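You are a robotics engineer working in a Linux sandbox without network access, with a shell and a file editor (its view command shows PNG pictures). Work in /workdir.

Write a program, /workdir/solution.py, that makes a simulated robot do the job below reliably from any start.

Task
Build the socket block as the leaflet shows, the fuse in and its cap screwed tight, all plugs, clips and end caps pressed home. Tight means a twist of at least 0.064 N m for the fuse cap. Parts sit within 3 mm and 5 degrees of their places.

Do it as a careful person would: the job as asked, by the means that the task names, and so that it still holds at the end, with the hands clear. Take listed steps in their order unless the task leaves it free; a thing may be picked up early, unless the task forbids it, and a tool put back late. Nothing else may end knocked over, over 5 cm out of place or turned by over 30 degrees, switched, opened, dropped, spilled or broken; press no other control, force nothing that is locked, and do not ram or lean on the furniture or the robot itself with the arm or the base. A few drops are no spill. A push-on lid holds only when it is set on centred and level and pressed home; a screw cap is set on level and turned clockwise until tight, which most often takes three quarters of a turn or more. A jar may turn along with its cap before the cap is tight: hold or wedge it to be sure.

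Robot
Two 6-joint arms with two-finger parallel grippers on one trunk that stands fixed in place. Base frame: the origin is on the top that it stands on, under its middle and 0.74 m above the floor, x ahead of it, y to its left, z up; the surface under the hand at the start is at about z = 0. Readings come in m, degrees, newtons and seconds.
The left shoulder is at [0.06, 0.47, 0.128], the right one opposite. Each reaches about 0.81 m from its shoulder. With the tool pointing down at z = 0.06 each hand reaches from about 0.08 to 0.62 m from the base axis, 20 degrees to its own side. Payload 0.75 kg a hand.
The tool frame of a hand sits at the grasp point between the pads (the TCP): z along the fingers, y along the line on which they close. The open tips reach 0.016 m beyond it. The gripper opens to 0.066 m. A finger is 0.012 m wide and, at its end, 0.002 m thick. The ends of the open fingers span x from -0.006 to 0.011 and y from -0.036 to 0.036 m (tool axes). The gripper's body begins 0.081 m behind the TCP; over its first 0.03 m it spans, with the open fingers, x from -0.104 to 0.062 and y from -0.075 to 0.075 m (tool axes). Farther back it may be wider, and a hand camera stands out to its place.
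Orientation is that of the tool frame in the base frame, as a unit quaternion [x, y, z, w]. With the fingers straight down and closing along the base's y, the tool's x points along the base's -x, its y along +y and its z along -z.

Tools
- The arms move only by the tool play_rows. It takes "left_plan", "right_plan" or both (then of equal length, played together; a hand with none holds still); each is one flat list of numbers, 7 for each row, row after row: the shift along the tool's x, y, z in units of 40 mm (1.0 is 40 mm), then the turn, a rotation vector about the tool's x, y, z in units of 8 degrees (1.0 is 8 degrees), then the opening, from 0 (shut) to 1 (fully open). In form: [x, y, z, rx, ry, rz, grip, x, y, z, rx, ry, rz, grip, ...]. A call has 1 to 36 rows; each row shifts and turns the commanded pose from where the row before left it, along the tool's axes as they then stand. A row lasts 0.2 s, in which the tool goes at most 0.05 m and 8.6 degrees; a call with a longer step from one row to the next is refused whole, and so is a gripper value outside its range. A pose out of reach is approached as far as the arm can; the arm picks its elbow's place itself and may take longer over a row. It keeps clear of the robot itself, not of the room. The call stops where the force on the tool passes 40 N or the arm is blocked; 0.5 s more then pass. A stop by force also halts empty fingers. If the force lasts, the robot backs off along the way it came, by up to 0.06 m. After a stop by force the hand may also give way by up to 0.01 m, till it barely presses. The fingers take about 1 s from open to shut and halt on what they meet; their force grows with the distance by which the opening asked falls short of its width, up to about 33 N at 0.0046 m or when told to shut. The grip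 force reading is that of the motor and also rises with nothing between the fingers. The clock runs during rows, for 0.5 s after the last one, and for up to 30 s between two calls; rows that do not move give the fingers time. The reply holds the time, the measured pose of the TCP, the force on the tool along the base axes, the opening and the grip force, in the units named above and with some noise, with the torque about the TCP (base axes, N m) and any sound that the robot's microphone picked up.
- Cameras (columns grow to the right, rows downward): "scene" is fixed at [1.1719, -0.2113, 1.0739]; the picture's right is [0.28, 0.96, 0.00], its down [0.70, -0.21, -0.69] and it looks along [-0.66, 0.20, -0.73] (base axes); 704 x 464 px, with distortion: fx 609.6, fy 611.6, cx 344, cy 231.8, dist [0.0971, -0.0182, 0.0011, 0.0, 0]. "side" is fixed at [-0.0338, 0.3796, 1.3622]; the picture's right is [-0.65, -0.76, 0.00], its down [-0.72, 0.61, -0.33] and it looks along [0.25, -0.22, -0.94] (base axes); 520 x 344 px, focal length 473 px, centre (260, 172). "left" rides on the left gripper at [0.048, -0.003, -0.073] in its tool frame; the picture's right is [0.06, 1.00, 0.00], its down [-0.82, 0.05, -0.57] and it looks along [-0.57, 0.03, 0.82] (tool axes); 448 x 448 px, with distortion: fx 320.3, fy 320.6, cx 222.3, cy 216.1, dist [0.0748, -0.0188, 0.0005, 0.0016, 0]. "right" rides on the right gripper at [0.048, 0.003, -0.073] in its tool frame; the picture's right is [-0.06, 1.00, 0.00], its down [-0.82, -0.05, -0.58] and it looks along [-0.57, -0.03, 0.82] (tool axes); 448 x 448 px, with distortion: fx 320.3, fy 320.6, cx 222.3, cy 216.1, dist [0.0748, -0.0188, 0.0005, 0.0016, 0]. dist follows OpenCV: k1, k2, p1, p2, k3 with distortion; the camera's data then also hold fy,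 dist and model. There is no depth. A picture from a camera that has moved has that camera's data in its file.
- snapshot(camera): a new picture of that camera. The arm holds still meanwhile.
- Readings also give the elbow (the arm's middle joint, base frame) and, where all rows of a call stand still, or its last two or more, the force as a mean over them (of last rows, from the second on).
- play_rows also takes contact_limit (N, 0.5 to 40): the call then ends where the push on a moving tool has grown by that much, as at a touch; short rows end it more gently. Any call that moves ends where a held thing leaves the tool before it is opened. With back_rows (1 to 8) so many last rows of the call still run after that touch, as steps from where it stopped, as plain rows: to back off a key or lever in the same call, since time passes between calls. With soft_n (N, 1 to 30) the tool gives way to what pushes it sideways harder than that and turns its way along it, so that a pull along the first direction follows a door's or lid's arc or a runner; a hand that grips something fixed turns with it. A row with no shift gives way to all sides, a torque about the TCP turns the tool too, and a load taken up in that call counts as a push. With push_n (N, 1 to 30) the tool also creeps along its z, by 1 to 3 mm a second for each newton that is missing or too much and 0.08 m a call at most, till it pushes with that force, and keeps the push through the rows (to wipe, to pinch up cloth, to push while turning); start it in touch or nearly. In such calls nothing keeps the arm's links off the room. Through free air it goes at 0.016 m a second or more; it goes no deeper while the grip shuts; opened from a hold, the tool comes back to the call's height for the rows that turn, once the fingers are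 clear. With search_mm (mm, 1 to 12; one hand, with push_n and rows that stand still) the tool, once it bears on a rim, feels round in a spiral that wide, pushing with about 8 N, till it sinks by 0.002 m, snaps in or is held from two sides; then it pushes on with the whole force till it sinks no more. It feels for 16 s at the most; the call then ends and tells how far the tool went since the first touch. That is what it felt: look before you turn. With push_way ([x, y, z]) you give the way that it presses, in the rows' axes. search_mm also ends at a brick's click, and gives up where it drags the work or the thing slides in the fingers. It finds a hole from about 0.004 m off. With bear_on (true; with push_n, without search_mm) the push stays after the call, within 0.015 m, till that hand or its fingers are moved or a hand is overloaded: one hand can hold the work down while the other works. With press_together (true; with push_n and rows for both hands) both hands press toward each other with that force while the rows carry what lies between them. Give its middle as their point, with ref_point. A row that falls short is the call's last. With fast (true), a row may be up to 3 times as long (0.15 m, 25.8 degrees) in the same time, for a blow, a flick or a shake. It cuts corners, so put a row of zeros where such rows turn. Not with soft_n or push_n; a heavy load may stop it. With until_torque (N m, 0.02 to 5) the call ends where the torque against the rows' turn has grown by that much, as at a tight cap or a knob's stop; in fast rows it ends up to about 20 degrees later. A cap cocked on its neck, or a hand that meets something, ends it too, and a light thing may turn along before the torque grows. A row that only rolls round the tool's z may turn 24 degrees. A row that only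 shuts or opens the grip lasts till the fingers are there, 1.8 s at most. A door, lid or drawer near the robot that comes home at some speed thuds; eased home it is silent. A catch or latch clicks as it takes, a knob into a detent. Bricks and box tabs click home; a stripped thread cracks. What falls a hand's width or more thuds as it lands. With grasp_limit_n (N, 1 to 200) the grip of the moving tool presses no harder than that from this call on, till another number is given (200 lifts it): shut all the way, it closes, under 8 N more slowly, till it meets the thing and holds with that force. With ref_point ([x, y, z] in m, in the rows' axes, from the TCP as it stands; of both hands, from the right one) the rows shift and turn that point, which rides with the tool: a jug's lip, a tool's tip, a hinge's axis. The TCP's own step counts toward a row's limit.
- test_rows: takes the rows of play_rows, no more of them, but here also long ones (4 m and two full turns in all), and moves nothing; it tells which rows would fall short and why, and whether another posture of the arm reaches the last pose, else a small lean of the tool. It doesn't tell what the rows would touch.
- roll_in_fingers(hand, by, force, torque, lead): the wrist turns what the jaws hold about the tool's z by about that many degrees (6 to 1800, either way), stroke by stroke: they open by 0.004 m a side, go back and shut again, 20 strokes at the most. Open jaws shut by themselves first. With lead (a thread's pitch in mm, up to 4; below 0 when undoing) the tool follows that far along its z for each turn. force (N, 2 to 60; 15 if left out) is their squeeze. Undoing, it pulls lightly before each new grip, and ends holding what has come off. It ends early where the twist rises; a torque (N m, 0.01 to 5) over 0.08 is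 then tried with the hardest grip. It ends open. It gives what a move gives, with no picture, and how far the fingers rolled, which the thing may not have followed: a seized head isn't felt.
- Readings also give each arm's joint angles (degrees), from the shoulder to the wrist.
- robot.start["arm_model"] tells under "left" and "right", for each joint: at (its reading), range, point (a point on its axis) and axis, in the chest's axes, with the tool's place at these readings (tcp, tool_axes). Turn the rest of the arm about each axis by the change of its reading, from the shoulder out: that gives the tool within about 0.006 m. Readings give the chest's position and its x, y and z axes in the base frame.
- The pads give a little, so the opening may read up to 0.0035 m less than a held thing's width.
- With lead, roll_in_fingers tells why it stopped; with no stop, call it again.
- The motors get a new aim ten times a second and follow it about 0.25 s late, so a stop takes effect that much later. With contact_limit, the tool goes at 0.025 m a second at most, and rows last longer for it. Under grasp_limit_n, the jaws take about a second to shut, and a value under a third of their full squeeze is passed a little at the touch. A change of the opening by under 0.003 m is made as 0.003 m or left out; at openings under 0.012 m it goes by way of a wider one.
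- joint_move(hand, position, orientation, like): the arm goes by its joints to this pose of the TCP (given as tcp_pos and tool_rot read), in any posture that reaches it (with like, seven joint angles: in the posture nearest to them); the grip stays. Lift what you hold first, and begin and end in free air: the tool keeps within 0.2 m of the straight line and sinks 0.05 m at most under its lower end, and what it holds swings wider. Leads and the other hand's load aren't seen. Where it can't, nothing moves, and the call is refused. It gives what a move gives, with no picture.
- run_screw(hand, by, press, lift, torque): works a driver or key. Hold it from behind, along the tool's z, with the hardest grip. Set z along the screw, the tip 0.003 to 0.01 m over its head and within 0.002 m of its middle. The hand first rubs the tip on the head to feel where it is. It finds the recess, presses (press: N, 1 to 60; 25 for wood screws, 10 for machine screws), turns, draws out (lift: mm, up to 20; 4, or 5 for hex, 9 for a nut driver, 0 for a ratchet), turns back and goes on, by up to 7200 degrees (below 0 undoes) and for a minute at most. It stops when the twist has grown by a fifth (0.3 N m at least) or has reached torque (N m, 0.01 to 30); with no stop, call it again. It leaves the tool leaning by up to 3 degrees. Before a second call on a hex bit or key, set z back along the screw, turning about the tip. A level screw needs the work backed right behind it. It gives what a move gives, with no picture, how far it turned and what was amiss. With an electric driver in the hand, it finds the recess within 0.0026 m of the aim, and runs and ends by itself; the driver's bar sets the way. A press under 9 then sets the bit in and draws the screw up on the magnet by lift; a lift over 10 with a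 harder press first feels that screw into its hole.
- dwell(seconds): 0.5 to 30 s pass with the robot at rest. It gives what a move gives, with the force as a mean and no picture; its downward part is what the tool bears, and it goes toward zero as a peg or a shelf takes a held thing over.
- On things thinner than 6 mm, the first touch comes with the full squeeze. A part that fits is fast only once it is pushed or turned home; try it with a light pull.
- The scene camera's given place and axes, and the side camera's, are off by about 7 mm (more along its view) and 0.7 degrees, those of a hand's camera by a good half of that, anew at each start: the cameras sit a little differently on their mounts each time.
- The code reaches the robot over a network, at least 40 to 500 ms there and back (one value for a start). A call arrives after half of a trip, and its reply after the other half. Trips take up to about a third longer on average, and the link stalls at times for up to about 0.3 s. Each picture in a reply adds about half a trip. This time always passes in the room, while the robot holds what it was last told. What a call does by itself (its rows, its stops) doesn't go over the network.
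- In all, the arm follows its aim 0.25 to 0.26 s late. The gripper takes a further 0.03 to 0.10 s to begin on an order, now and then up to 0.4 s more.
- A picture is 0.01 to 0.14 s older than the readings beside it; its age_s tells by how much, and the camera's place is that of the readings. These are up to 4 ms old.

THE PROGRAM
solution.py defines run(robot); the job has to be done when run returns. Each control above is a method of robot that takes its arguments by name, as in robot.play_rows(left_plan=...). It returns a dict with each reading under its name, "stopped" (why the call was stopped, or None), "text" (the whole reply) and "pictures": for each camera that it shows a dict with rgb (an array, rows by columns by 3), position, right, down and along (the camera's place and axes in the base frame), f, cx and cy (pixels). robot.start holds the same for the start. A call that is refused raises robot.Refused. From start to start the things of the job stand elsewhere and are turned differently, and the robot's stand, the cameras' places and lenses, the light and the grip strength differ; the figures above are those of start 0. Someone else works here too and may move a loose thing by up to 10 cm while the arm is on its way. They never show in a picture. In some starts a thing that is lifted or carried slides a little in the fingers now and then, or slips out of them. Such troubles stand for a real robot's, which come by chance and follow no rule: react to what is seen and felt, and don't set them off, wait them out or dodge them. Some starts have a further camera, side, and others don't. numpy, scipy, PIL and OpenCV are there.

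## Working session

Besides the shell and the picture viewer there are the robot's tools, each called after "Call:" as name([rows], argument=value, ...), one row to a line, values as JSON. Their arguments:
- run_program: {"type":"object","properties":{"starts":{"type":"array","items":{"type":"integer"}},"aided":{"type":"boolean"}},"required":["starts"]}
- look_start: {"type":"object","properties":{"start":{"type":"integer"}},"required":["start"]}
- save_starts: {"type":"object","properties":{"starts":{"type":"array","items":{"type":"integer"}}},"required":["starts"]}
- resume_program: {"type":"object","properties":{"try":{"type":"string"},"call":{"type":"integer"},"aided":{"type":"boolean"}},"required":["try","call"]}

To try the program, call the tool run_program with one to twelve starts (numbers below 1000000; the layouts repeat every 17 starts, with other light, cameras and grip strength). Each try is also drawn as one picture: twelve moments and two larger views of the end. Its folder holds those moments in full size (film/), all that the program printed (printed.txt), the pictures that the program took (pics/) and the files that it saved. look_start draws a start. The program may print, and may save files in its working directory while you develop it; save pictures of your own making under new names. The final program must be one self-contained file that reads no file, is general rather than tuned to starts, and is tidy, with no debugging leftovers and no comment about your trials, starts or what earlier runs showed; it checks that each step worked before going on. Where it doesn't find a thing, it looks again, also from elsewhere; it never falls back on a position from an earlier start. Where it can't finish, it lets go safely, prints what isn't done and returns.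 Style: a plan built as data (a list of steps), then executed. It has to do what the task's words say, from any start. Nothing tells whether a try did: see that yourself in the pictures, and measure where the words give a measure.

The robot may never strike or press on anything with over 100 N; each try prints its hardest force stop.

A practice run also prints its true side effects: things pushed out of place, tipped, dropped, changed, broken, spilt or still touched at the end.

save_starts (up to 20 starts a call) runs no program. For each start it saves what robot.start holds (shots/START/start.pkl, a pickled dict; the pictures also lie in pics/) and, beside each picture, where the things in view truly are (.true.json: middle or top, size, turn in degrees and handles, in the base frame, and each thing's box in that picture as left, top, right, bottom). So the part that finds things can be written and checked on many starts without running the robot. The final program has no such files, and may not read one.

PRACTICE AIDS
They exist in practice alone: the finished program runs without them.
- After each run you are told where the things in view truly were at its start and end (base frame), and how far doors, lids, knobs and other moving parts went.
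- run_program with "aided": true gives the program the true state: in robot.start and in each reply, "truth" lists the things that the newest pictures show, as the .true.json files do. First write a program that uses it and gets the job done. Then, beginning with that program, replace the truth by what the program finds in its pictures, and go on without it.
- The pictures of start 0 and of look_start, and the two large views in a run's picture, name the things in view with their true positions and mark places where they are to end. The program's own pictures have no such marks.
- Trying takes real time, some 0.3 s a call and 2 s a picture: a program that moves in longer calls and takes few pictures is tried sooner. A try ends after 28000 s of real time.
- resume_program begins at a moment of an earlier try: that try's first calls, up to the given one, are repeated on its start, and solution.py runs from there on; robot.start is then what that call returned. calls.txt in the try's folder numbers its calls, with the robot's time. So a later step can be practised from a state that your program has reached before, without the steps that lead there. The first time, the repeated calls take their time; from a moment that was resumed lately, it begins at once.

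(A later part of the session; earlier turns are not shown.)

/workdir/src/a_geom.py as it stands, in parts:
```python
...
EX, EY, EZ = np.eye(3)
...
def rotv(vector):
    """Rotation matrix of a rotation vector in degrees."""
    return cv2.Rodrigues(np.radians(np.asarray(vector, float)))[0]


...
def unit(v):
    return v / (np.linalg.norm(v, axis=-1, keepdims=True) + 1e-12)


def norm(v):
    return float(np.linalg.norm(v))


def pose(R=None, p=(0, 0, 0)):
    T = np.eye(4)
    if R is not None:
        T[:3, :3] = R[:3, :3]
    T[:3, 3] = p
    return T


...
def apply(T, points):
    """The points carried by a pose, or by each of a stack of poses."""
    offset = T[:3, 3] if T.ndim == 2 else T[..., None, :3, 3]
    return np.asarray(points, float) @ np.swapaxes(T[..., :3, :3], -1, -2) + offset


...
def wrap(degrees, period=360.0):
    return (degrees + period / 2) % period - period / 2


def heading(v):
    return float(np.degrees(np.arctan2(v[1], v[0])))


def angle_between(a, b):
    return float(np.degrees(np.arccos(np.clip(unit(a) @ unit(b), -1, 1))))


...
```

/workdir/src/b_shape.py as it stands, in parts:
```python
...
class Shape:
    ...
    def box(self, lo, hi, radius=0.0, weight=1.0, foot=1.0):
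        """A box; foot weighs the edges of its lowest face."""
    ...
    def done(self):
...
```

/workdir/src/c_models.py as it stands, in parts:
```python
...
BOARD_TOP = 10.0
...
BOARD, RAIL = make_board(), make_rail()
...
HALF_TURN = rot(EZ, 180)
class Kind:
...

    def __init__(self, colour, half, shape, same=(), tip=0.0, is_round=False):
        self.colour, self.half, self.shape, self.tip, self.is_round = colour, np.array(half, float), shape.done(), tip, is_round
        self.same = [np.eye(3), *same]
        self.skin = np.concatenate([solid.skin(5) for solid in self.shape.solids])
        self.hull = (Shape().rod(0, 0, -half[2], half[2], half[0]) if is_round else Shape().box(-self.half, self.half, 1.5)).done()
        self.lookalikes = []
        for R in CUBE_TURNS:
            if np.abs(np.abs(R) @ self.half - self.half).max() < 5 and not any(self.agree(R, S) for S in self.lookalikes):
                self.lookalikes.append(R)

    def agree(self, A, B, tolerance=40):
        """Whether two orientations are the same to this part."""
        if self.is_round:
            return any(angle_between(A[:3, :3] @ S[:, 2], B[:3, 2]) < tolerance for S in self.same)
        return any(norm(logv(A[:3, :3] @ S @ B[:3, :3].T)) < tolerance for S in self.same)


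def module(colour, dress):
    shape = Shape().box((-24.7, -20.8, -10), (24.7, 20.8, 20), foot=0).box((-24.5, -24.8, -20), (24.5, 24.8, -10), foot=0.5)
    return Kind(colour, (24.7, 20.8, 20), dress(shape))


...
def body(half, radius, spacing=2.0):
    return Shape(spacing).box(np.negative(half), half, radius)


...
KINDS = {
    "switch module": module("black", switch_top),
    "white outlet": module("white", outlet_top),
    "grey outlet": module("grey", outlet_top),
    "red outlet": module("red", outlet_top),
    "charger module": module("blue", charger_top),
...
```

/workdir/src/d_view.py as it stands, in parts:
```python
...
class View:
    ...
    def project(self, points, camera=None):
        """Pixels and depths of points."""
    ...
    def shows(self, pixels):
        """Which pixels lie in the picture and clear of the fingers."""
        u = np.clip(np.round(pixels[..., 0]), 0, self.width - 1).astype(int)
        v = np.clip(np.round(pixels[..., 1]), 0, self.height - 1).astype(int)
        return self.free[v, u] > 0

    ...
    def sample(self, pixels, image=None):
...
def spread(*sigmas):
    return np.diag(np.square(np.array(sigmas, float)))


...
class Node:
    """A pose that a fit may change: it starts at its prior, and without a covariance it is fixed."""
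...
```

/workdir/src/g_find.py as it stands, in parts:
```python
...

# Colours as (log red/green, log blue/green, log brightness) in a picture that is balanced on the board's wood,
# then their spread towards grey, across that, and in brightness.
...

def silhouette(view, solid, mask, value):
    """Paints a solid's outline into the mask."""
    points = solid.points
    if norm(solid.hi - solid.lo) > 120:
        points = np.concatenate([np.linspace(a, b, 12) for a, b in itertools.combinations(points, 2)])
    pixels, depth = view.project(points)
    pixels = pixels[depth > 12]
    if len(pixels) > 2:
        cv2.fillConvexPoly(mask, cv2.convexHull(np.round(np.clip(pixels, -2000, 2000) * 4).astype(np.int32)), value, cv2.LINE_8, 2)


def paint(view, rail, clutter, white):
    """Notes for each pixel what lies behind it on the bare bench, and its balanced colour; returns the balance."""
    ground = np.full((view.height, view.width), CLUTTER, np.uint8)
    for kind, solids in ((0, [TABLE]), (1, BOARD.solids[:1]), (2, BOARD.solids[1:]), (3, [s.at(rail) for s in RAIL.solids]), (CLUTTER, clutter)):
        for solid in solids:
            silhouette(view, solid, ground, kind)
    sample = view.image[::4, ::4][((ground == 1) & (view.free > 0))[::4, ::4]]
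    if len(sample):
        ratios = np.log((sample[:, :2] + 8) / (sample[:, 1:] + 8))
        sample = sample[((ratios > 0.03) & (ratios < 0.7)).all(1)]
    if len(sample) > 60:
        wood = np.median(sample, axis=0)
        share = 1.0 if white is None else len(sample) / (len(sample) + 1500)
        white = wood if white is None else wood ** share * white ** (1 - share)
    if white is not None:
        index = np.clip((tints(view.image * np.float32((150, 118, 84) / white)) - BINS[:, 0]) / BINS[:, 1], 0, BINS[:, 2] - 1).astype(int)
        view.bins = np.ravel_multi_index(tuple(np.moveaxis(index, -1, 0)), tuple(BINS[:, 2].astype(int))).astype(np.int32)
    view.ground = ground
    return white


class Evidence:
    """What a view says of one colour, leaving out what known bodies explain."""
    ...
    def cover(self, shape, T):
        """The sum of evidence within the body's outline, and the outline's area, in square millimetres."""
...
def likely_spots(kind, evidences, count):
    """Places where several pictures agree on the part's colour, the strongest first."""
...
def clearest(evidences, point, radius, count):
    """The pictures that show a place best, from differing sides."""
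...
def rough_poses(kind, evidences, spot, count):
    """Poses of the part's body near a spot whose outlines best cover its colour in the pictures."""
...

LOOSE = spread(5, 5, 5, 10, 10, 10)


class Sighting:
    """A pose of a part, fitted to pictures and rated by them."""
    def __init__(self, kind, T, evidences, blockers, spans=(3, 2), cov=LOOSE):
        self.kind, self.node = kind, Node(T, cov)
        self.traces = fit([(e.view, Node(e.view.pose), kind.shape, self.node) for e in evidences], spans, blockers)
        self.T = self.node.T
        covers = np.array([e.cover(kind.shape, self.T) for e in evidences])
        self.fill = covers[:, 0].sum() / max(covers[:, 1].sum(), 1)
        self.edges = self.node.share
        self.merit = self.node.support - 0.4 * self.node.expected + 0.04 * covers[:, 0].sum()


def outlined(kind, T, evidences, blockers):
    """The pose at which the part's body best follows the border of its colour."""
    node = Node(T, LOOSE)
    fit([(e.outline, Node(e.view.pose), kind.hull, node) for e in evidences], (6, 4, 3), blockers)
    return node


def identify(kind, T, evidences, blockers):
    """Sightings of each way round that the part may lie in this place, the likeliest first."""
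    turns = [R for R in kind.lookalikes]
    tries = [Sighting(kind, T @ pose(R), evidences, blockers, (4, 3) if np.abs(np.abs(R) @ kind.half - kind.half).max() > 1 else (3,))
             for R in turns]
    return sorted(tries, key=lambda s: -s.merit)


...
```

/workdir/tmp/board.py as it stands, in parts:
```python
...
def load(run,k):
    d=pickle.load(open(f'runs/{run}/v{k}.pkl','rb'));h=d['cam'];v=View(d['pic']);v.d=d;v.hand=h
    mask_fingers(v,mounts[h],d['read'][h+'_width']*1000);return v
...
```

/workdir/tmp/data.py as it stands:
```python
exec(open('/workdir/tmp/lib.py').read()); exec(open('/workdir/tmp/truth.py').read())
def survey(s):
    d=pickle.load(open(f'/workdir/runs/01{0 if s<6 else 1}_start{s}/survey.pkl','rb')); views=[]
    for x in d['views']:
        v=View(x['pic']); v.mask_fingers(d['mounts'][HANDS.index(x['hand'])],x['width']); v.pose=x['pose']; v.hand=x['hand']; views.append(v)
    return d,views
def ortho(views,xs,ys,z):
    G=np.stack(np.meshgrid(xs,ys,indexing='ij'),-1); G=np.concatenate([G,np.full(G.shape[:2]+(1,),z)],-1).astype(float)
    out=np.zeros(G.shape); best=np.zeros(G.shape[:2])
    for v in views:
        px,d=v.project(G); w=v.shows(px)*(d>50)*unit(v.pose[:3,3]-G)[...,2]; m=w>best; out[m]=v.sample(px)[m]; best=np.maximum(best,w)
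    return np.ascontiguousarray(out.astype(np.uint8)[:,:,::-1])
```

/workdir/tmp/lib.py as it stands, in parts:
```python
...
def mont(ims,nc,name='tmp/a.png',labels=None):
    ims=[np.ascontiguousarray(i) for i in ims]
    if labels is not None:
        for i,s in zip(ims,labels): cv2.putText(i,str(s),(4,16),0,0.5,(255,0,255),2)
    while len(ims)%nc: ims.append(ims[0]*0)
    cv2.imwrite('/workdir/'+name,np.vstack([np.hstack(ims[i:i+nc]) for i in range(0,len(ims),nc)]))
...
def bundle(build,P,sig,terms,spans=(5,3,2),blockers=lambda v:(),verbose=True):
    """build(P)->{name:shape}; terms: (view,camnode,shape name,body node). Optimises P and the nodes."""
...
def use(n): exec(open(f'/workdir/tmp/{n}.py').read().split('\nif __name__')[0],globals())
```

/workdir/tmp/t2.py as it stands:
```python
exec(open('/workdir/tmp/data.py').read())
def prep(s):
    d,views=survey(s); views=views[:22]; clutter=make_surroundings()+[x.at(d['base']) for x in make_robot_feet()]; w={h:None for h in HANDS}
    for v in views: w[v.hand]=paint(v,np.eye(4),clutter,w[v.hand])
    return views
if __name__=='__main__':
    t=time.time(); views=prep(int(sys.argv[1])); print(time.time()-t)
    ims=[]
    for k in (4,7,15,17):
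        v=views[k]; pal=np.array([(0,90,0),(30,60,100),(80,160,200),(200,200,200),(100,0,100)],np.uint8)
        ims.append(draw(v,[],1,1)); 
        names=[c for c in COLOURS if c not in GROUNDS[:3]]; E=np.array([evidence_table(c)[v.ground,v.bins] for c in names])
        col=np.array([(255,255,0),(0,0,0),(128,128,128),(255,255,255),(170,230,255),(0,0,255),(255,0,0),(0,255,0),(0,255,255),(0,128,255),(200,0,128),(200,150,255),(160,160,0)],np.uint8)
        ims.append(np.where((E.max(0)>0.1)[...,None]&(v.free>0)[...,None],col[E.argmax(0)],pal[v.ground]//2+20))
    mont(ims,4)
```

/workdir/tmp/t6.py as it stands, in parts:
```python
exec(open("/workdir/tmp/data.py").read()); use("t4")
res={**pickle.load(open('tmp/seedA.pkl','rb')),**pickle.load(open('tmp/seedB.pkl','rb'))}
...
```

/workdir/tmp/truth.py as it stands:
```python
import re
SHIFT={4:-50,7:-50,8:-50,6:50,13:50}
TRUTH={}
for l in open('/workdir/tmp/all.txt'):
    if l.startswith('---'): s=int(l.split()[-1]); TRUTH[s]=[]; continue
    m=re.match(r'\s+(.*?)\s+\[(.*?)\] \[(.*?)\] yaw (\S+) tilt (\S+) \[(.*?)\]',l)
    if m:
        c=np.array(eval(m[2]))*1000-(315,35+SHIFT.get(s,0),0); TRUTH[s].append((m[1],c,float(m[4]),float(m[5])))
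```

```bash
cd /workdir; python3 - <<'E'
s=open('src/g_find.py').read()
a=s.index('# Colours as'); b=s.index('def silhouette')
s=s[:a]+'''# A tint is (log red/green, log blue/green, log brightness) in a picture that is balanced on the board's wood.
# A colour runs through three tints, from shade to glare, with a spread in hue and one in brightness.
COLOURS = {
    "table": ((-0.1, -0.12, 4.8), (-0.1, -0.11, 5.1), (-0.1, -0.11, 5.25), 0.03, 0.12),
    "board": ((0.24, -0.31, 4.5), (0.23, -0.32, 4.84), (0.22, -0.32, 4.95), 0.03, 0.12),
    "pine": ((0.27, -0.49, 4.12), (0.19, -0.39, 5.08), (0.13, -0.28, 5.3), 0.03, 0.12),
    "metal": ((0.03, -0.05, 4.7), (0, 0, 5.4), (-0.06, 0.09, 5.66), 0.03, 0.12),
    "seam": ((-0.1, -0.11, 4.9), (0.2, -0.3, 4.8), (0.02, -0.04, 5.3), 0.04, 0.25),
    "black": ((0.19, -0.24, 3.56), (0, 0, 4.17), (0.02, -0.02, 4.54), 0.035, 0.2),
    "grey": ((0.07, -0.09, 4.14), (0.02, -0.04, 4.7), (-0.01, 0, 5.12), 0.03, 0.12),
    "white": ((0.08, -0.12, 4.86), (0.01, -0.04, 5.4), (-0.02, 0, 5.55), 0.03, 0.12),
    "cream": ((0.11, -0.24, 4.71), (0.04, -0.14, 5.35), (0.02, -0.1, 5.45), 0.03, 0.2),
    "red": ((1.01, -0.38, 4.04), (0.89, -0.11, 4.8), (0.35, -0.05, 5.11), 0.05, 0.15),
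    "blue": ((-0.16, 0.28, 3.99), (-0.42, 0.43, 4.77), (-0.09, 0.18, 5.05), 0.035, 0.17),
    "green": ((-0.38, -0.49, 3.94), (-0.48, -0.36, 4.74), (-0.17, -0.17, 5.1), 0.04, 0.13),
    "yellow": ((0.22, -1.58, 4.69), (0.17, -1.12, 4.96), (0.14, -0.7, 5.16), 0.035, 0.25),
    "orange": ((0.74, -1.17, 3.86), (0.54, -0.65, 4.49), (0.42, -0.43, 4.9), 0.045, 0.3),
    "purple": ((0.31, 0.18, 4.2), (0.35, 0.52, 4.3), (0.24, 0.47, 4.9), 0.035, 0.16),
    "pink": ((0.56, 0, 4.5), (0.6, 0.13, 4.75), (0.42, 0.16, 5.3), 0.035, 0.14),
    "teal": ((-0.8, -0.08, 4.2), (-0.7, 0, 4.8), (-0.35, -0.01, 5.05), 0.04, 0.16),
}
GROUNDS = ("table", "board", "pine", "metal", "seam")
SEAM, CLUTTER = 4, 5
BINS = np.array([(-1.5, 0.03, 100), (-1.8, 0.03, 90), (2.8, 0.14, 21)])


def tints(rgb):
    rgb = rgb + 8
    return np.log(np.stack([rgb[..., 0] / rgb[..., 1], rgb[..., 2] / rgb[..., 1], rgb.mean(-1)], -1))


@functools.lru_cache(maxsize=None)
def density(colour):
    """How likely each bin is for a colour."""
    grid = np.stack(np.meshgrid(*(lo + step * (np.arange(n) + 0.5) for lo, step, n in BINS), indexing="ij"), -1).reshape(-1, 3)
    shade, plain, glare, hue, brightness = COLOURS[colour]
    sigmas, total = np.array([hue, hue, brightness]), 0
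    for mean in [*np.linspace(shade, plain, 5), *np.linspace(plain, glare, 5)]:
        d2 = (((grid - mean) / sigmas) ** 2).sum(1)
        total = total + (1 + d2 / 8) ** -5.5 + 0.015 * (1 + d2 / 48) ** -5.5
    return (0.1 * total / sigmas.prod()).astype(np.float32)


@functools.lru_cache(maxsize=None)
def evidence_table(colour):
    """From -1 to 1 for each ground and bin: how much a pixel speaks for a part of this colour."""
    own = density(colour)
    rest = 0.15 * np.max([density(c) for c in COLOURS if c != colour and c not in GROUNDS], axis=0) + 1.0
    table, board, pine, metal, seam = (density(ground) for ground in GROUNDS)
    rows = []
    for behind in (table, board + 0.1 * pine, pine + 0.1 * board, metal, seam + 0.3 * (table + board + pine)):
        rows.append((own - 2 * behind - 0.4 * rest) / (own + 2 * behind + rest))
    return np.array(rows + [np.minimum(rows[0], 0.2) * 0.5])


'''+s[b:]
s=s.replace('''    view.ground = ground
''','''    view.ground = np.where((cv2.morphologyEx(ground, cv2.MORPH_GRADIENT, np.ones((3, 3))) > 0) & (ground != CLUTTER), SEAM, ground)
''')
open('src/g_find.py','w').write(s)
s=open('tmp/t2.py').read()
s=s.replace("(200,200,200),(100,0,100)]","(200,200,200),(90,90,0),(100,0,100)]").replace("if c not in GROUNDS[:3]]","if c not in GROUNDS]").replace("[(255,255,0),(0,0,0),","[(0,0,0),")
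open('tmp/t2.py','w').write(s)
E
export OMP_NUM_THREADS=1 OPENBLAS_NUM_THREADS=1; python3 tmp/t2.py 9 & python3 tmp/t4.py 0 | cut -c1-150; wait;  python3 tmp/t2.py 9
```

```text
0.4303703308105469
0 red outlet      [154.  40.  32.] fill 0.64 edg 0.67 var 539/534 tilt 7 yaw -90 | err 1.9 tilt 0 yaw -90 | 2nd 0.64/0.67 0.46/0.48 3.5s
0 charger module  [ 148. -234.   30.] fill 0.83 edg 0.81 var 717/715 tilt 1 yaw -109 | err 0.1 tilt 0 yaw -109 | 2nd 0.83/0.81 0.67/0.51 2.6s
0 data module     [155. 120.  31.] fill 0.75 edg 0.77 var 594/576 tilt 2 yaw -90 | err 0.6 tilt 0 yaw -90 | 2nd 0.62/0.53 0.63/0.47 2.3s
0 outlet tester   [-23. 339.  46.] fill 0.78 edg 0.92 var 377/376 tilt 33 yaw -1 | err 0.8 tilt 33 yaw 179 | 2nd 0.77/0.89 1.7s
0 switch module   [179. -43.  30.] fill 0.50 edg 0.80 var 559/493 tilt 0 yaw 65 | err 0.7 tilt 0 yaw 65 | 2nd 0.44/0.53 0.13/0.45 2.7s
0 white outlet    [151. 274.  30.] fill 0.78 edg 0.86 var 653/630 tilt 1 yaw -180 | err 0.3 tilt 0 yaw -180 | 2nd 0.77/0.63 -0.07/0.46 2.5s
0 grey outlet     [ 113. -131.   30.] fill 0.77 edg 0.89 var 677/647 tilt 0 yaw 93 | err 0.4 tilt 0 yaw 93 | 2nd 0.15/0.50 0.01/0.31 2.5s
0 plug timer      [175. 348.  31.] fill 0.46 edg 0.85 var 378/342 tilt 90 yaw 13 | err 0.8 tilt 90 yaw 14 | 2nd 0.46/0.85 1.8s
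0 end cap         [ 92. 273.  20.] fill 0.68 edg 0.89 var 436/339 tilt 88 yaw 13 | err 0.9 tilt 90 yaw 10 | 2nd 0.47/0.90 0.45/0.52 0.8s
0 end cap         [-171.  294.   10.] fill 0.47 edg 0.90 var 317/259 tilt 88 yaw 144 | err 0.7 tilt 90 yaw 130 | 2nd 0.45/0.52 -0.36/0.36 0.7s
0 phone charger   [ 77. 394.  25.] fill 0.34 edg 0.85 var 220/198 tilt 89 yaw -86 | err 0.4 tilt 90 yaw -86 | 2nd 0.33/0.52 0.29/0.50 2.3s
0 teal stick      [ 112. -404.   21.] fill 0.67 edg 0.75 var 183/156 tilt 83 yaw -163  | 2nd  0.4s
0 pink stick      [ -20. -300.   43.] fill 0.61 edg 0.93 var 107/92 tilt 1 yaw -180  | 2nd  0.3s
0 purple stick    [ -75. -300.   46.] fill 0.52 edg 0.98 var 92/81 tilt 0 yaw -179 | err 0.1 tilt 0 yaw 0 | 2nd  0.3s
0 white stick     [  90. -300.   50.] fill 0.66 edg 0.91 var 148/129 tilt 0 yaw 180  | 2nd  0.3s
0 clip            [  56. -348.   19.] fill 0.73 edg 0.88 var 194/178 tilt 90 yaw 176 | err 0.2 tilt 90 yaw 72 | 2nd 0.55/0.89 0.66/0.66 1.4s
0 clip            [-134. -374.    9.] fill 0.55 edg 0.89 var 188/166 tilt 90 yaw 84 | err 0.7 tilt 90 yaw 78 | 2nd 0.55/0.89 1.0s
0 fuse cap        [ 203. -379.   19.] fill 0.26 edg 0.91 var 82/82 tilt 179 yaw 133 | err 0.8 tilt 0 yaw 7 | 2nd 0.61/0.49 0.49/0.40 0.9s
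0.40494203567504883
```

View /workdir/tmp/a.png

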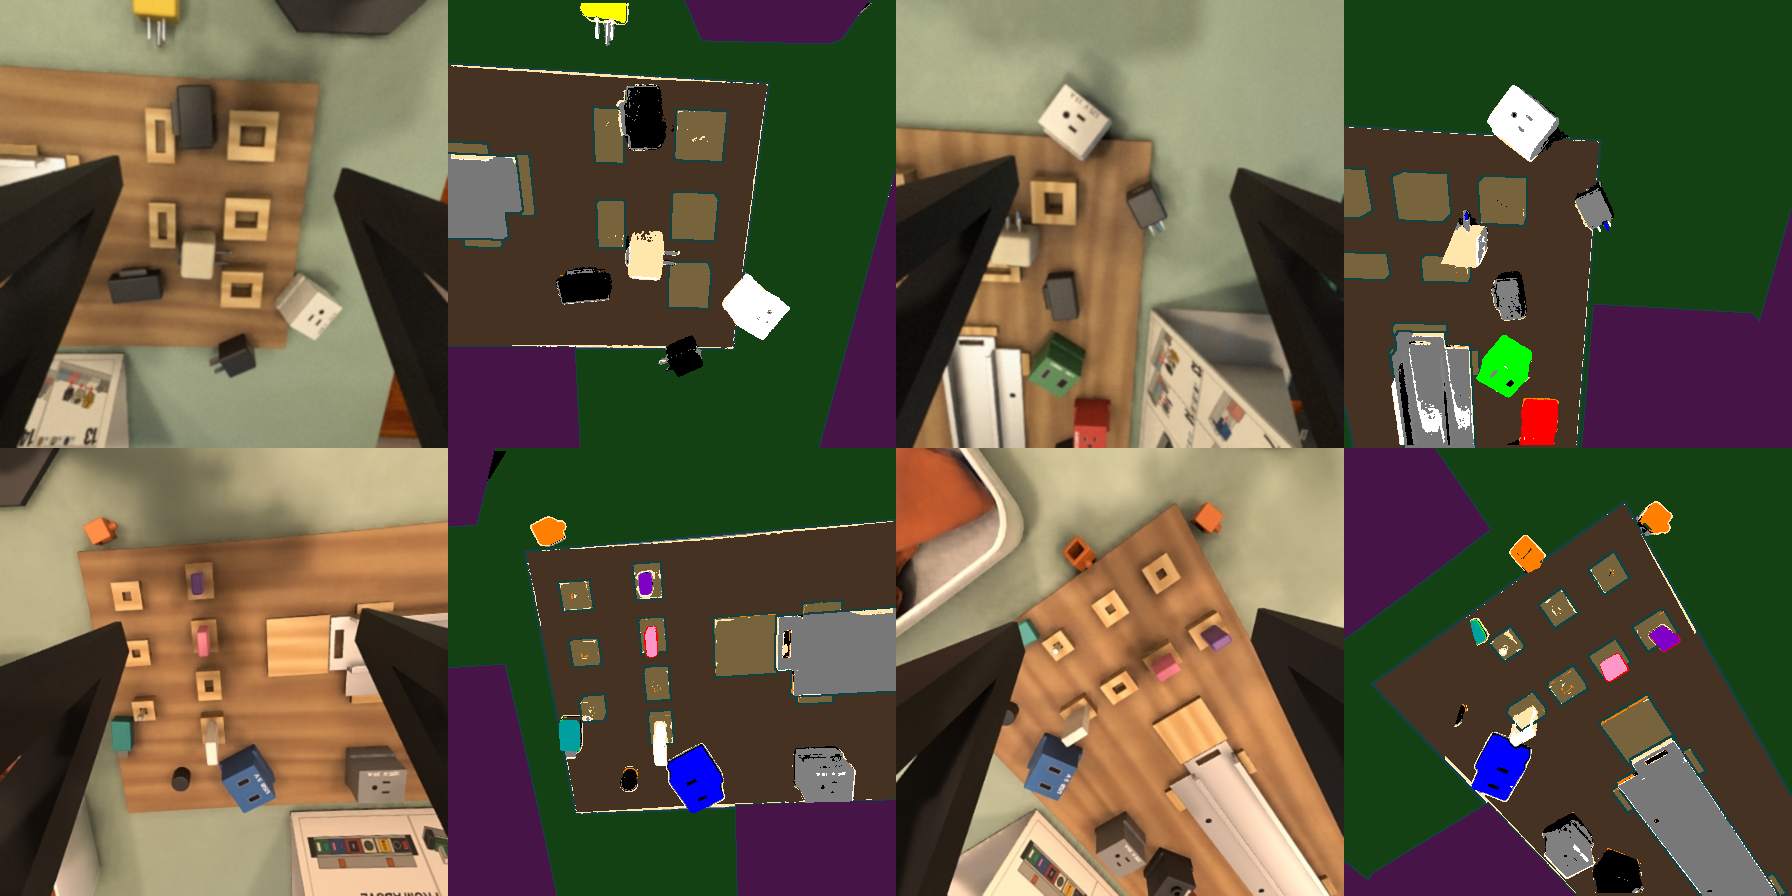

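```bash
cd /workdir; python3 - <<'E'
s=open('src/g_find.py').read()
a=s.index('def identify')
s=s[:a]+'''def resting(kind, T):
    """The pose at which the part lies flat on the board or the table, if that is near T."""
    k = np.abs(T[2, :3]).argmax()
    up = T[:3, k] * np.sign(T[2, k])
    level = min((0.0, BOARD_TOP), key=lambda z: abs(z + kind.half[k] - T[2, 3]))
    if angle_between(up, EZ) < 12 and abs(level + kind.half[k] - T[2, 3]) < 4:
        return pose(rotv(unit(np.cross(up, EZ)) * angle_between(up, EZ)) @ T[:3, :3], (*T[:2, 3], level + kind.half[k]))
    return None


def refined(kind, T, evidences, blockers, spans=(3, 2)):
    """A sighting near T; one that lies flat is preferred where it explains the pictures as well."""
    free = Sighting(kind, T, evidences, blockers, spans)
    flat = resting(kind, free.T)
    if flat is not None:
        flat = Sighting(kind, flat, evidences, blockers, spans, FLAT)
        if flat.merit > free.merit - 0.03 * free.node.expected:
            return flat
    return free


def identify(kind, T, evidences, blockers):
    """The likeliest way round that the part lies in this place; its lead over the next is noted."""
    turns = [R for R in kind.lookalikes if not kind.stands or R[2, 2] > 0 or abs(T[2, 2]) < 0.8]
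    tries = [Sighting(kind, T @ pose(R), evidences, blockers, (4, 3) if np.abs(np.abs(R) @ kind.half - kind.half).max() > 1 else (3,))
             for R in turns]
    tries.sort(key=lambda s: -s.merit)
    best = refined(kind, tries[0].T, evidences, blockers)
    best.lead = min([tries[0].merit - s.merit for s in tries[1:] if not kind.agree(s.T, best.T)], default=100)
    return best


def examine(kind, evidences, spot, blockers):
    """The best sighting of a part near a spot."""
    chosen = clearest(evidences, spot, norm(kind.half), 5)
    if len(chosen) < 2:
        return None
    nodes = [outlined(kind, T, chosen, blockers) for T in rough_poses(kind, chosen, spot, 4)]
    best = max(nodes, key=lambda n: sum(e.cover(kind.hull, n.T)[0] for e in chosen) * (0.5 + n.share))
    return identify(kind, best.T, chosen, blockers)


def search(kind, views, known, near=None):
    """The best sighting of a part that is none of the known bodies, or None."""
    evidences = [Evidence(view, kind.colour, known) for view in views]
    best = None
    for spot in likely_spots(kind, evidences, 4):
        found = examine(kind, evidences, spot, [*known, (BOARD, np.eye(4))])
        if found and (best is None or found.quality > best.quality):
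            best = found
        if best and best.quality > 2.1:
            break
    return best
'''
s=s.replace('''LOOSE = spread(5, 5, 5, 10, 10, 10)
''','''LOOSE, FLAT = spread(5, 5, 5, 10, 10, 10), spread(5, 5, 0.1, 0.1, 0.1, 10)
''')
s=s.replace('''        self.edges = self.node.share
''','''        self.edges = self.node.share
        self.quality = self.fill + 2 * self.edges
''')
open('src/g_find.py','w').write(s)
s=open('src/c_models.py').read()
s=s.replace("tip=0.0, is_round=False):","tip=0.0, is_round=False, stands=False):").replace("        self.same = [np.eye(3), *same]\n","        self.same, self.stands = [np.eye(3), *same], stands\n").replace("dress(shape))","dress(shape), stands=True)")
open('src/c_models.py','w').write(s)
E
cat > tmp/t4.py <<'E'
exec(open("/workdir/tmp/data.py").read()); use("t2")
ORDER=['red outlet','charger module','data module','outlet tester','switch module','white outlet','grey outlet','plug timer','end cap','end cap','phone charger','teal stick','pink stick','purple stick','white stick','clip','clip','fuse cap']
TN={'red outlet':'red outlet module','white outlet':'white outlet module','grey outlet':'grey outlet module','clip':'cord clip','purple stick':'memory stick'}
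def centre(kind,T):
    P=np.concatenate([s.points for s in kind.shape.solids]); return apply(T,(P.min(0)+P.max(0))/2)
def report(s,name,b):
    kind=b.kind; tr=[x for x in TRUTH[s] if x[0]==TN.get(name,name)]
    e=min(tr,key=lambda x:norm(x[1]-centre(kind,b.T))) if tr else None
    tilt=angle_between(b.T[:3,2],EZ); yaw=heading(b.T[:3,0]); bad=''
    if e:
        if norm(e[1]-centre(kind,b.T))>2: bad+=' POS'
        if abs(tilt-e[3])>6 and not(kind.is_round and abs(180-tilt-e[3])<6): bad+=' TILT'
        if abs(b.T[2,0])<0.7 and not kind.is_round and tilt<60 and abs(wrap(yaw-e[2],360/len(kind.same)))>8: bad+=' YAW'
    if b.quality<1.8: bad+=' LOWQ'
    print(f'{s} {name:15s} {b.T[:3,3].round()} fill {b.fill:.2f} edg {b.edges:.2f} lead {b.lead:.0f} tilt {tilt:.0f} yaw {yaw:.0f}', f'| err {norm(e[1]-centre(kind,b.T)):.1f} tilt {e[3]:.0f} yaw {e[2]:.0f}' if e else '',bad,flush=True)
def run(s):
    t=time.time(); views=prep(s); known=[]; out=[]
    for name in ORDER:
        b=search(KINDS[name],views,known)
        if not b: print(s,name,'NONE'); continue
        known.append((b.kind.shape,b.T)); out.append((name,b))
    for i,(name,b) in enumerate(out):
        others=known[:i]+known[i+1:]; kind=b.kind
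        ev=clearest([Evidence(v,kind.colour,others) for v in views],b.T[:3,3],norm(kind.half),8)
        b=identify(kind,b.T,ev,others+[(BOARD,np.eye(4))]); known[i]=(kind.shape,b.T); out[i]=(name,b); report(s,name,b)
    print(s,'time',time.time()-t)
    return views,out
if __name__=='__main__':
    res={}
    for s in map(int,sys.argv[2:]):
        views,out=run(s); res[s]=[(n,b.T,b.fill,b.edges) for n,b in out]
    pickle.dump(res,open(sys.argv[1],'wb'))
E
export OMP_NUM_THREADS=1 OPENBLAS_NUM_THREADS=1
(python3 tmp/t4.py tmp/seedA.pkl 0 1 2 3 4 5 6 7 8 > tmp/seedA.txt &  python3 tmp/t4.py tmp/seedB.pkl 9 10 11 12 13 14 15 16 > tmp/seedB.txt; wait); cat tmp/seedA.txt tmp/seedB.txt | grep -E "POS|TILT|YAW|LOWQ|NONE|time"
```

```text
0 charger module  [ 148. -234.   30.] fill 0.81 edg 0.81 lead 1 tilt 0 yaw 70 | err 0.1 tilt 0 yaw -109  YAW
0 outlet tester   [-23. 339.  46.] fill 0.77 edg 0.91 lead 2 tilt 33 yaw -1 | err 0.8 tilt 33 yaw 179  YAW
0 plug timer      [175. 348.  30.] fill 0.45 edg 0.82 lead 41 tilt 90 yaw 13 | err 0.6 tilt 90 yaw 14 
0 time 24.41882061958313
1 charger module  [  93. -253.   30.] fill 0.82 edg 0.87 lead 0 tilt 0 yaw -167 | err 0.1 tilt 0 yaw 12  YAW
1 plug timer      [ 69. 318.  30.] fill 0.50 edg 0.83 lead 30 tilt 90 yaw -13 | err 0.4 tilt 90 yaw -13 
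1 teal stick      [   3. -450.    7.] fill 0.63 edg 0.56 lead 47 tilt 90 yaw -112   LOWQ
1 time 19.926904916763306
2 charger module  [  77. -221.   30.] fill 0.80 edg 0.84 lead 0 tilt 0 yaw 3 | err 0.3 tilt 0 yaw -176  YAW
2 plug timer      [ 95. 225.  30.] fill 0.62 edg 0.81 lead 47 tilt 90 yaw -106 | err 0.3 tilt 90 yaw -106 
2 phone charger   [ 66. 440.  19.] fill 0.51 edg 0.63 lead 2 tilt 90 yaw -94 | err 1.5 tilt 90 yaw 85  LOWQ
2 time 25.76165509223938
3 outlet tester   [-60. 355.  54.] fill 0.71 edg 0.91 lead 1 tilt 0 yaw 180 | err 0.7 tilt 0 yaw 0  YAW
3 plug timer      [ 20. 296.  37.] fill 0.43 edg 0.84 lead 10 tilt 66 yaw 88 | err 1.0 tilt 66 yaw 87 
3 time 22.23773217201233
4 charger module  [ 138. -226.   30.] fill 0.83 edg 0.85 lead 0 tilt 0 yaw -5 | err 0.1 tilt 0 yaw 175  YAW
4 plug timer      [168. 219.  30.] fill 0.59 edg 0.84 lead 43 tilt 90 yaw 58 | err 0.4 tilt 90 yaw 58 
4 clip            [ -52. -401.   20.] fill 0.70 edg 0.75 lead 18 tilt 114 yaw -90 | err 1.2 tilt 103 yaw -90  TILT
4 time 19.737276315689087
5 charger module  [  81. -218.   30.] fill 0.78 edg 0.85 lead 0 tilt 0 yaw 57 | err 0.1 tilt 0 yaw -123  YAW
5 plug timer      [ 20. 308.  30.] fill 0.52 edg 0.82 lead 24 tilt 90 yaw -81 | err 0.5 tilt 90 yaw -81 
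5 time 21.061928272247314
6 plug timer      [111. 442.  26.] fill 0.43 edg 0.82 lead 22 tilt 89 yaw -119 | err 0.3 tilt 90 yaw -119 
6 time 21.45808219909668
7 plug timer      [167. 273.  30.] fill 0.63 edg 0.80 lead 50 tilt 90 yaw 57 | err 0.3 tilt 90 yaw 57 
7 time 18.90828275680542
8 charger module  [ 112. -201.   30.] fill 0.79 edg 0.86 lead 0 tilt 0 yaw -1 | err 0.2 tilt 0 yaw 179  YAW
8 white outlet    [ 22. 409.  31.] fill 0.45 edg 0.53 lead 14 tilt 21 yaw -91 | err 2.1 tilt 0 yaw 86  POS TILT YAW LOWQ
8 plug timer      [ 76. 482.  21.] fill 0.26 edg 0.87 lead 32 tilt 179 yaw 103 | err 0.6 tilt 180 yaw 103 
8 time 22.109553575515747
9 plug timer      [ 67. 305.  30.] fill 0.57 edg 0.79 lead 30 tilt 90 yaw -3 | err 0.4 tilt 90 yaw -3 
9 fuse cap        [ 156. -344.   20.] fill 0.14 edg 0.69 lead 1 tilt 90 yaw -153 | err 0.5 tilt 0 yaw -66  TILT LOWQ
9 time 20.190069437026978
10 charger module  [ 149. -260.   30.] fill 0.81 edg 0.83 lead 1 tilt 0 yaw -23 | err 0.2 tilt 0 yaw 157  YAW
10 plug timer      [127. 243.  30.] fill 0.64 edg 0.85 lead 46 tilt 90 yaw 76 | err 0.8 tilt 90 yaw 75 
10 time 19.20659065246582
11 plug timer      [ 76. 399.  32.] fill 0.49 edg 0.83 lead 41 tilt 93 yaw -168 | err 1.1 tilt 93 yaw -168 
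11 time 23.688846588134766
12 charger module  [  95. -241.   30.] fill 0.81 edg 0.80 lead 0 tilt 0 yaw 130 | err 0.1 tilt 0 yaw -50  YAW
12 plug timer      [ 31. 419.  30.] fill 0.33 edg 0.83 lead 45 tilt 90 yaw 157 | err 0.2 tilt 90 yaw 157 
12 time 21.51394557952881
13 plug timer      [ 62. 300.  36.] fill 0.58 edg 0.81 lead 15 tilt 70 yaw 6 | err 1.0 tilt 70 yaw 7 
13 time 21.22483777999878
14 charger module  [ 155. -200.   30.] fill 0.82 edg 0.79 lead 0 tilt 0 yaw 90 | err 0.2 tilt 0 yaw -90  YAW
14 plug timer      [105. 305.  30.] fill 0.60 edg 0.78 lead 42 tilt 90 yaw -146 | err 0.3 tilt 90 yaw -147 
14 time 22.693298816680908
15 charger module  [ 139. -134.   30.] fill 0.70 edg 0.81 lead 0 tilt 0 yaw -114 | err 0.1 tilt 0 yaw 66  YAW
15 outlet tester   [-60. 355.  54.] fill 0.56 edg 0.93 lead 3 tilt 0 yaw -180 | err 0.6 tilt 0 yaw 0  YAW
15 plug timer      [171. 389.  30.] fill 0.02 edg 0.81 lead 25 tilt 90 yaw 114 | err 0.4 tilt 90 yaw 114  LOWQ
15 time 20.778183221817017
16 white outlet    [116. 441.  24.] fill 0.64 edg 0.67 lead 34 tilt 4 yaw 156 | err 3.2 tilt 12 yaw 157  POS TILT
16 plug timer      [ 68. 358.  50.] fill 0.35 edg 0.89 lead 0 tilt 1 yaw -89 | err 0.4 tilt 0 yaw 91  YAW
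16 teal stick      [  48. -443.   12.] fill 0.67 edg 0.54 lead 1 tilt 100 yaw -157   LOWQ
16 time 23.10677409172058
```

```bash
cd /workdir; cat > tmp/t9.py <<'E'
exec(open("/workdir/tmp/data.py").read()); use("t4")
res={**pickle.load(open('tmp/seedA.pkl','rb')),**pickle.load(open('tmp/seedB.pkl','rb'))}
V={s:survey(s)[1][:22] for s in res}
def build(P): return {'t':body((P['a'],P['b'],P['c']),P['r']).box((-P['x'],-P['y']+P['o'],-P['c']-P['l']),(P['x'],P['y']+P['o'],-P['c'])).done()}
for name,P in (('teal stick',dict(a=10,b=7,c=16.7,r=2.2,x=5.8,y=3.8,l=10.8,o=0)),('pink stick',dict(a=12,b=5,c=17,r=2.2,x=6,y=2.2,l=9,o=0)),('purple stick',dict(a=9,b=4.5,c=20,r=2.2,x=6,y=2.2,l=9,o=0)),('white stick',dict(a=13,b=5.5,c=22.7,r=2.2,x=7,y=1.8,l=9,o=0))):
    terms=[]; nodes={}
    for s,parts in res.items():
        T=[p[1] for p in parts if p[0]==name][0]; nodes[s]=Node(T,LOOSE)
        for v in V[s]:
            px,d=v.project(T[:3,3]); v.others=[(KINDS[p[0]].shape,p[1]) for p in parts if p[0]!=name]+[(BOARD,np.eye(4))]
            if v.shows(px) and d>30: terms.append((v,Node(v.pose),'t',nodes[s]))
    P,tr=bundle(build,P,{'*':2,'o':0},terms,(4,3,2,2),lambda v:v.others)
    print(name,np.array([n.T[:3,3] for n in nodes.values()]).round(1)[:,2])
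# top textures
ims=[]
for name in ('charger module','data module','switch module','white outlet','grey outlet','red outlet','outlet tester','plug timer','phone charger'):
    k=KINDS[name]; G=np.stack(np.meshgrid(np.arange(-25,25,.25),-np.arange(-25,25,.25)),-1); G=np.concatenate([G,np.full((200,200,1),k.half[2]+(3.7 if name=='plug timer' else 0))],-1); acc=0;n=0
    for s,parts in res.items():
        T=[p[1] for p in parts if p[0]==name][0]
        tr=[x for x in TRUTH[s] if x[0]==TN.get(name,name)][0]
        if abs(wrap(heading(T[:3,0])-tr[2]))>150: T=T@pose(HALF_TURN)
        if abs(wrap(heading(T[:3,0])-tr[2]))>10: continue
        for v in V[s]:
            px,d=v.project(apply(T,G))
            if v.shows(px).all() and d.min()>30 and unit(v.pose[:3,3]-T[:3,3])@T[:3,2]>0.6: acc=acc+v.sample(px); n+=1
    ims.append(np.uint8(acc/n)[:,:,::-1] if n else np.zeros((200,200,3),np.uint8))
mont(ims,5)
E
python3 tmp/t9.py
```

```text
span 4 share 0.7
span 3 share 0.725
span 2 share 0.735
span 2 share 0.758
a=10.51 b=7.58 c=18.61 r=0.90(±0.4) x=5.98 y=3.92 l=11.32
teal stick [18.5  8.6 12.  18.4 15.8 18.4 18.5 45.5 18.2 18.5 18.2 15.3 18.9 18.8 12.8 19.  13.1]
span 4 share 0.932
span 3 share 0.945
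span 2 share 0.945
span 2 share 0.944
a=11.55 b=4.54 c=16.75 r=0.59(±0.3) x=6.00(±2.0) y=2.20(±2.0) l=9.00(±2.0)
pink stick [43.  43.1 43.2 43.2 43.2 43.  43.  43.  43.1 43.  43.  43.2 43.2 43.1 43.2 43.2 43.1]
span 4 share 0.953
span 3 share 0.959
span 2 share 0.959
span 2 share 0.958
a=8.67 b=4.35 c=19.99 r=1.83(±0.4) x=6.00(±2.0) y=2.20(±2.0) l=9.00(±2.0)
purple stick [46.5 46.5 46.5 46.7 46.6 46.5 46.5 46.4 46.5 46.4 46.4 46.6 46.6 46.5 46.7 46.5 46.4]
span 4 share 0.891
span 3 share 0.893
span 2 share 0.901
span 2 share 0.901
a=12.62 b=5.20 c=22.34 r=0.66(±0.3) x=7.00(±2.0) y=1.80(±2.0) l=9.00(±2.0)
white stick [49.5 49.8 49.6 49.8 49.6 49.6 49.5 49.5 49.5 49.5 49.4 49.6 49.9 49.8 49.8 49.5 49.5]
```

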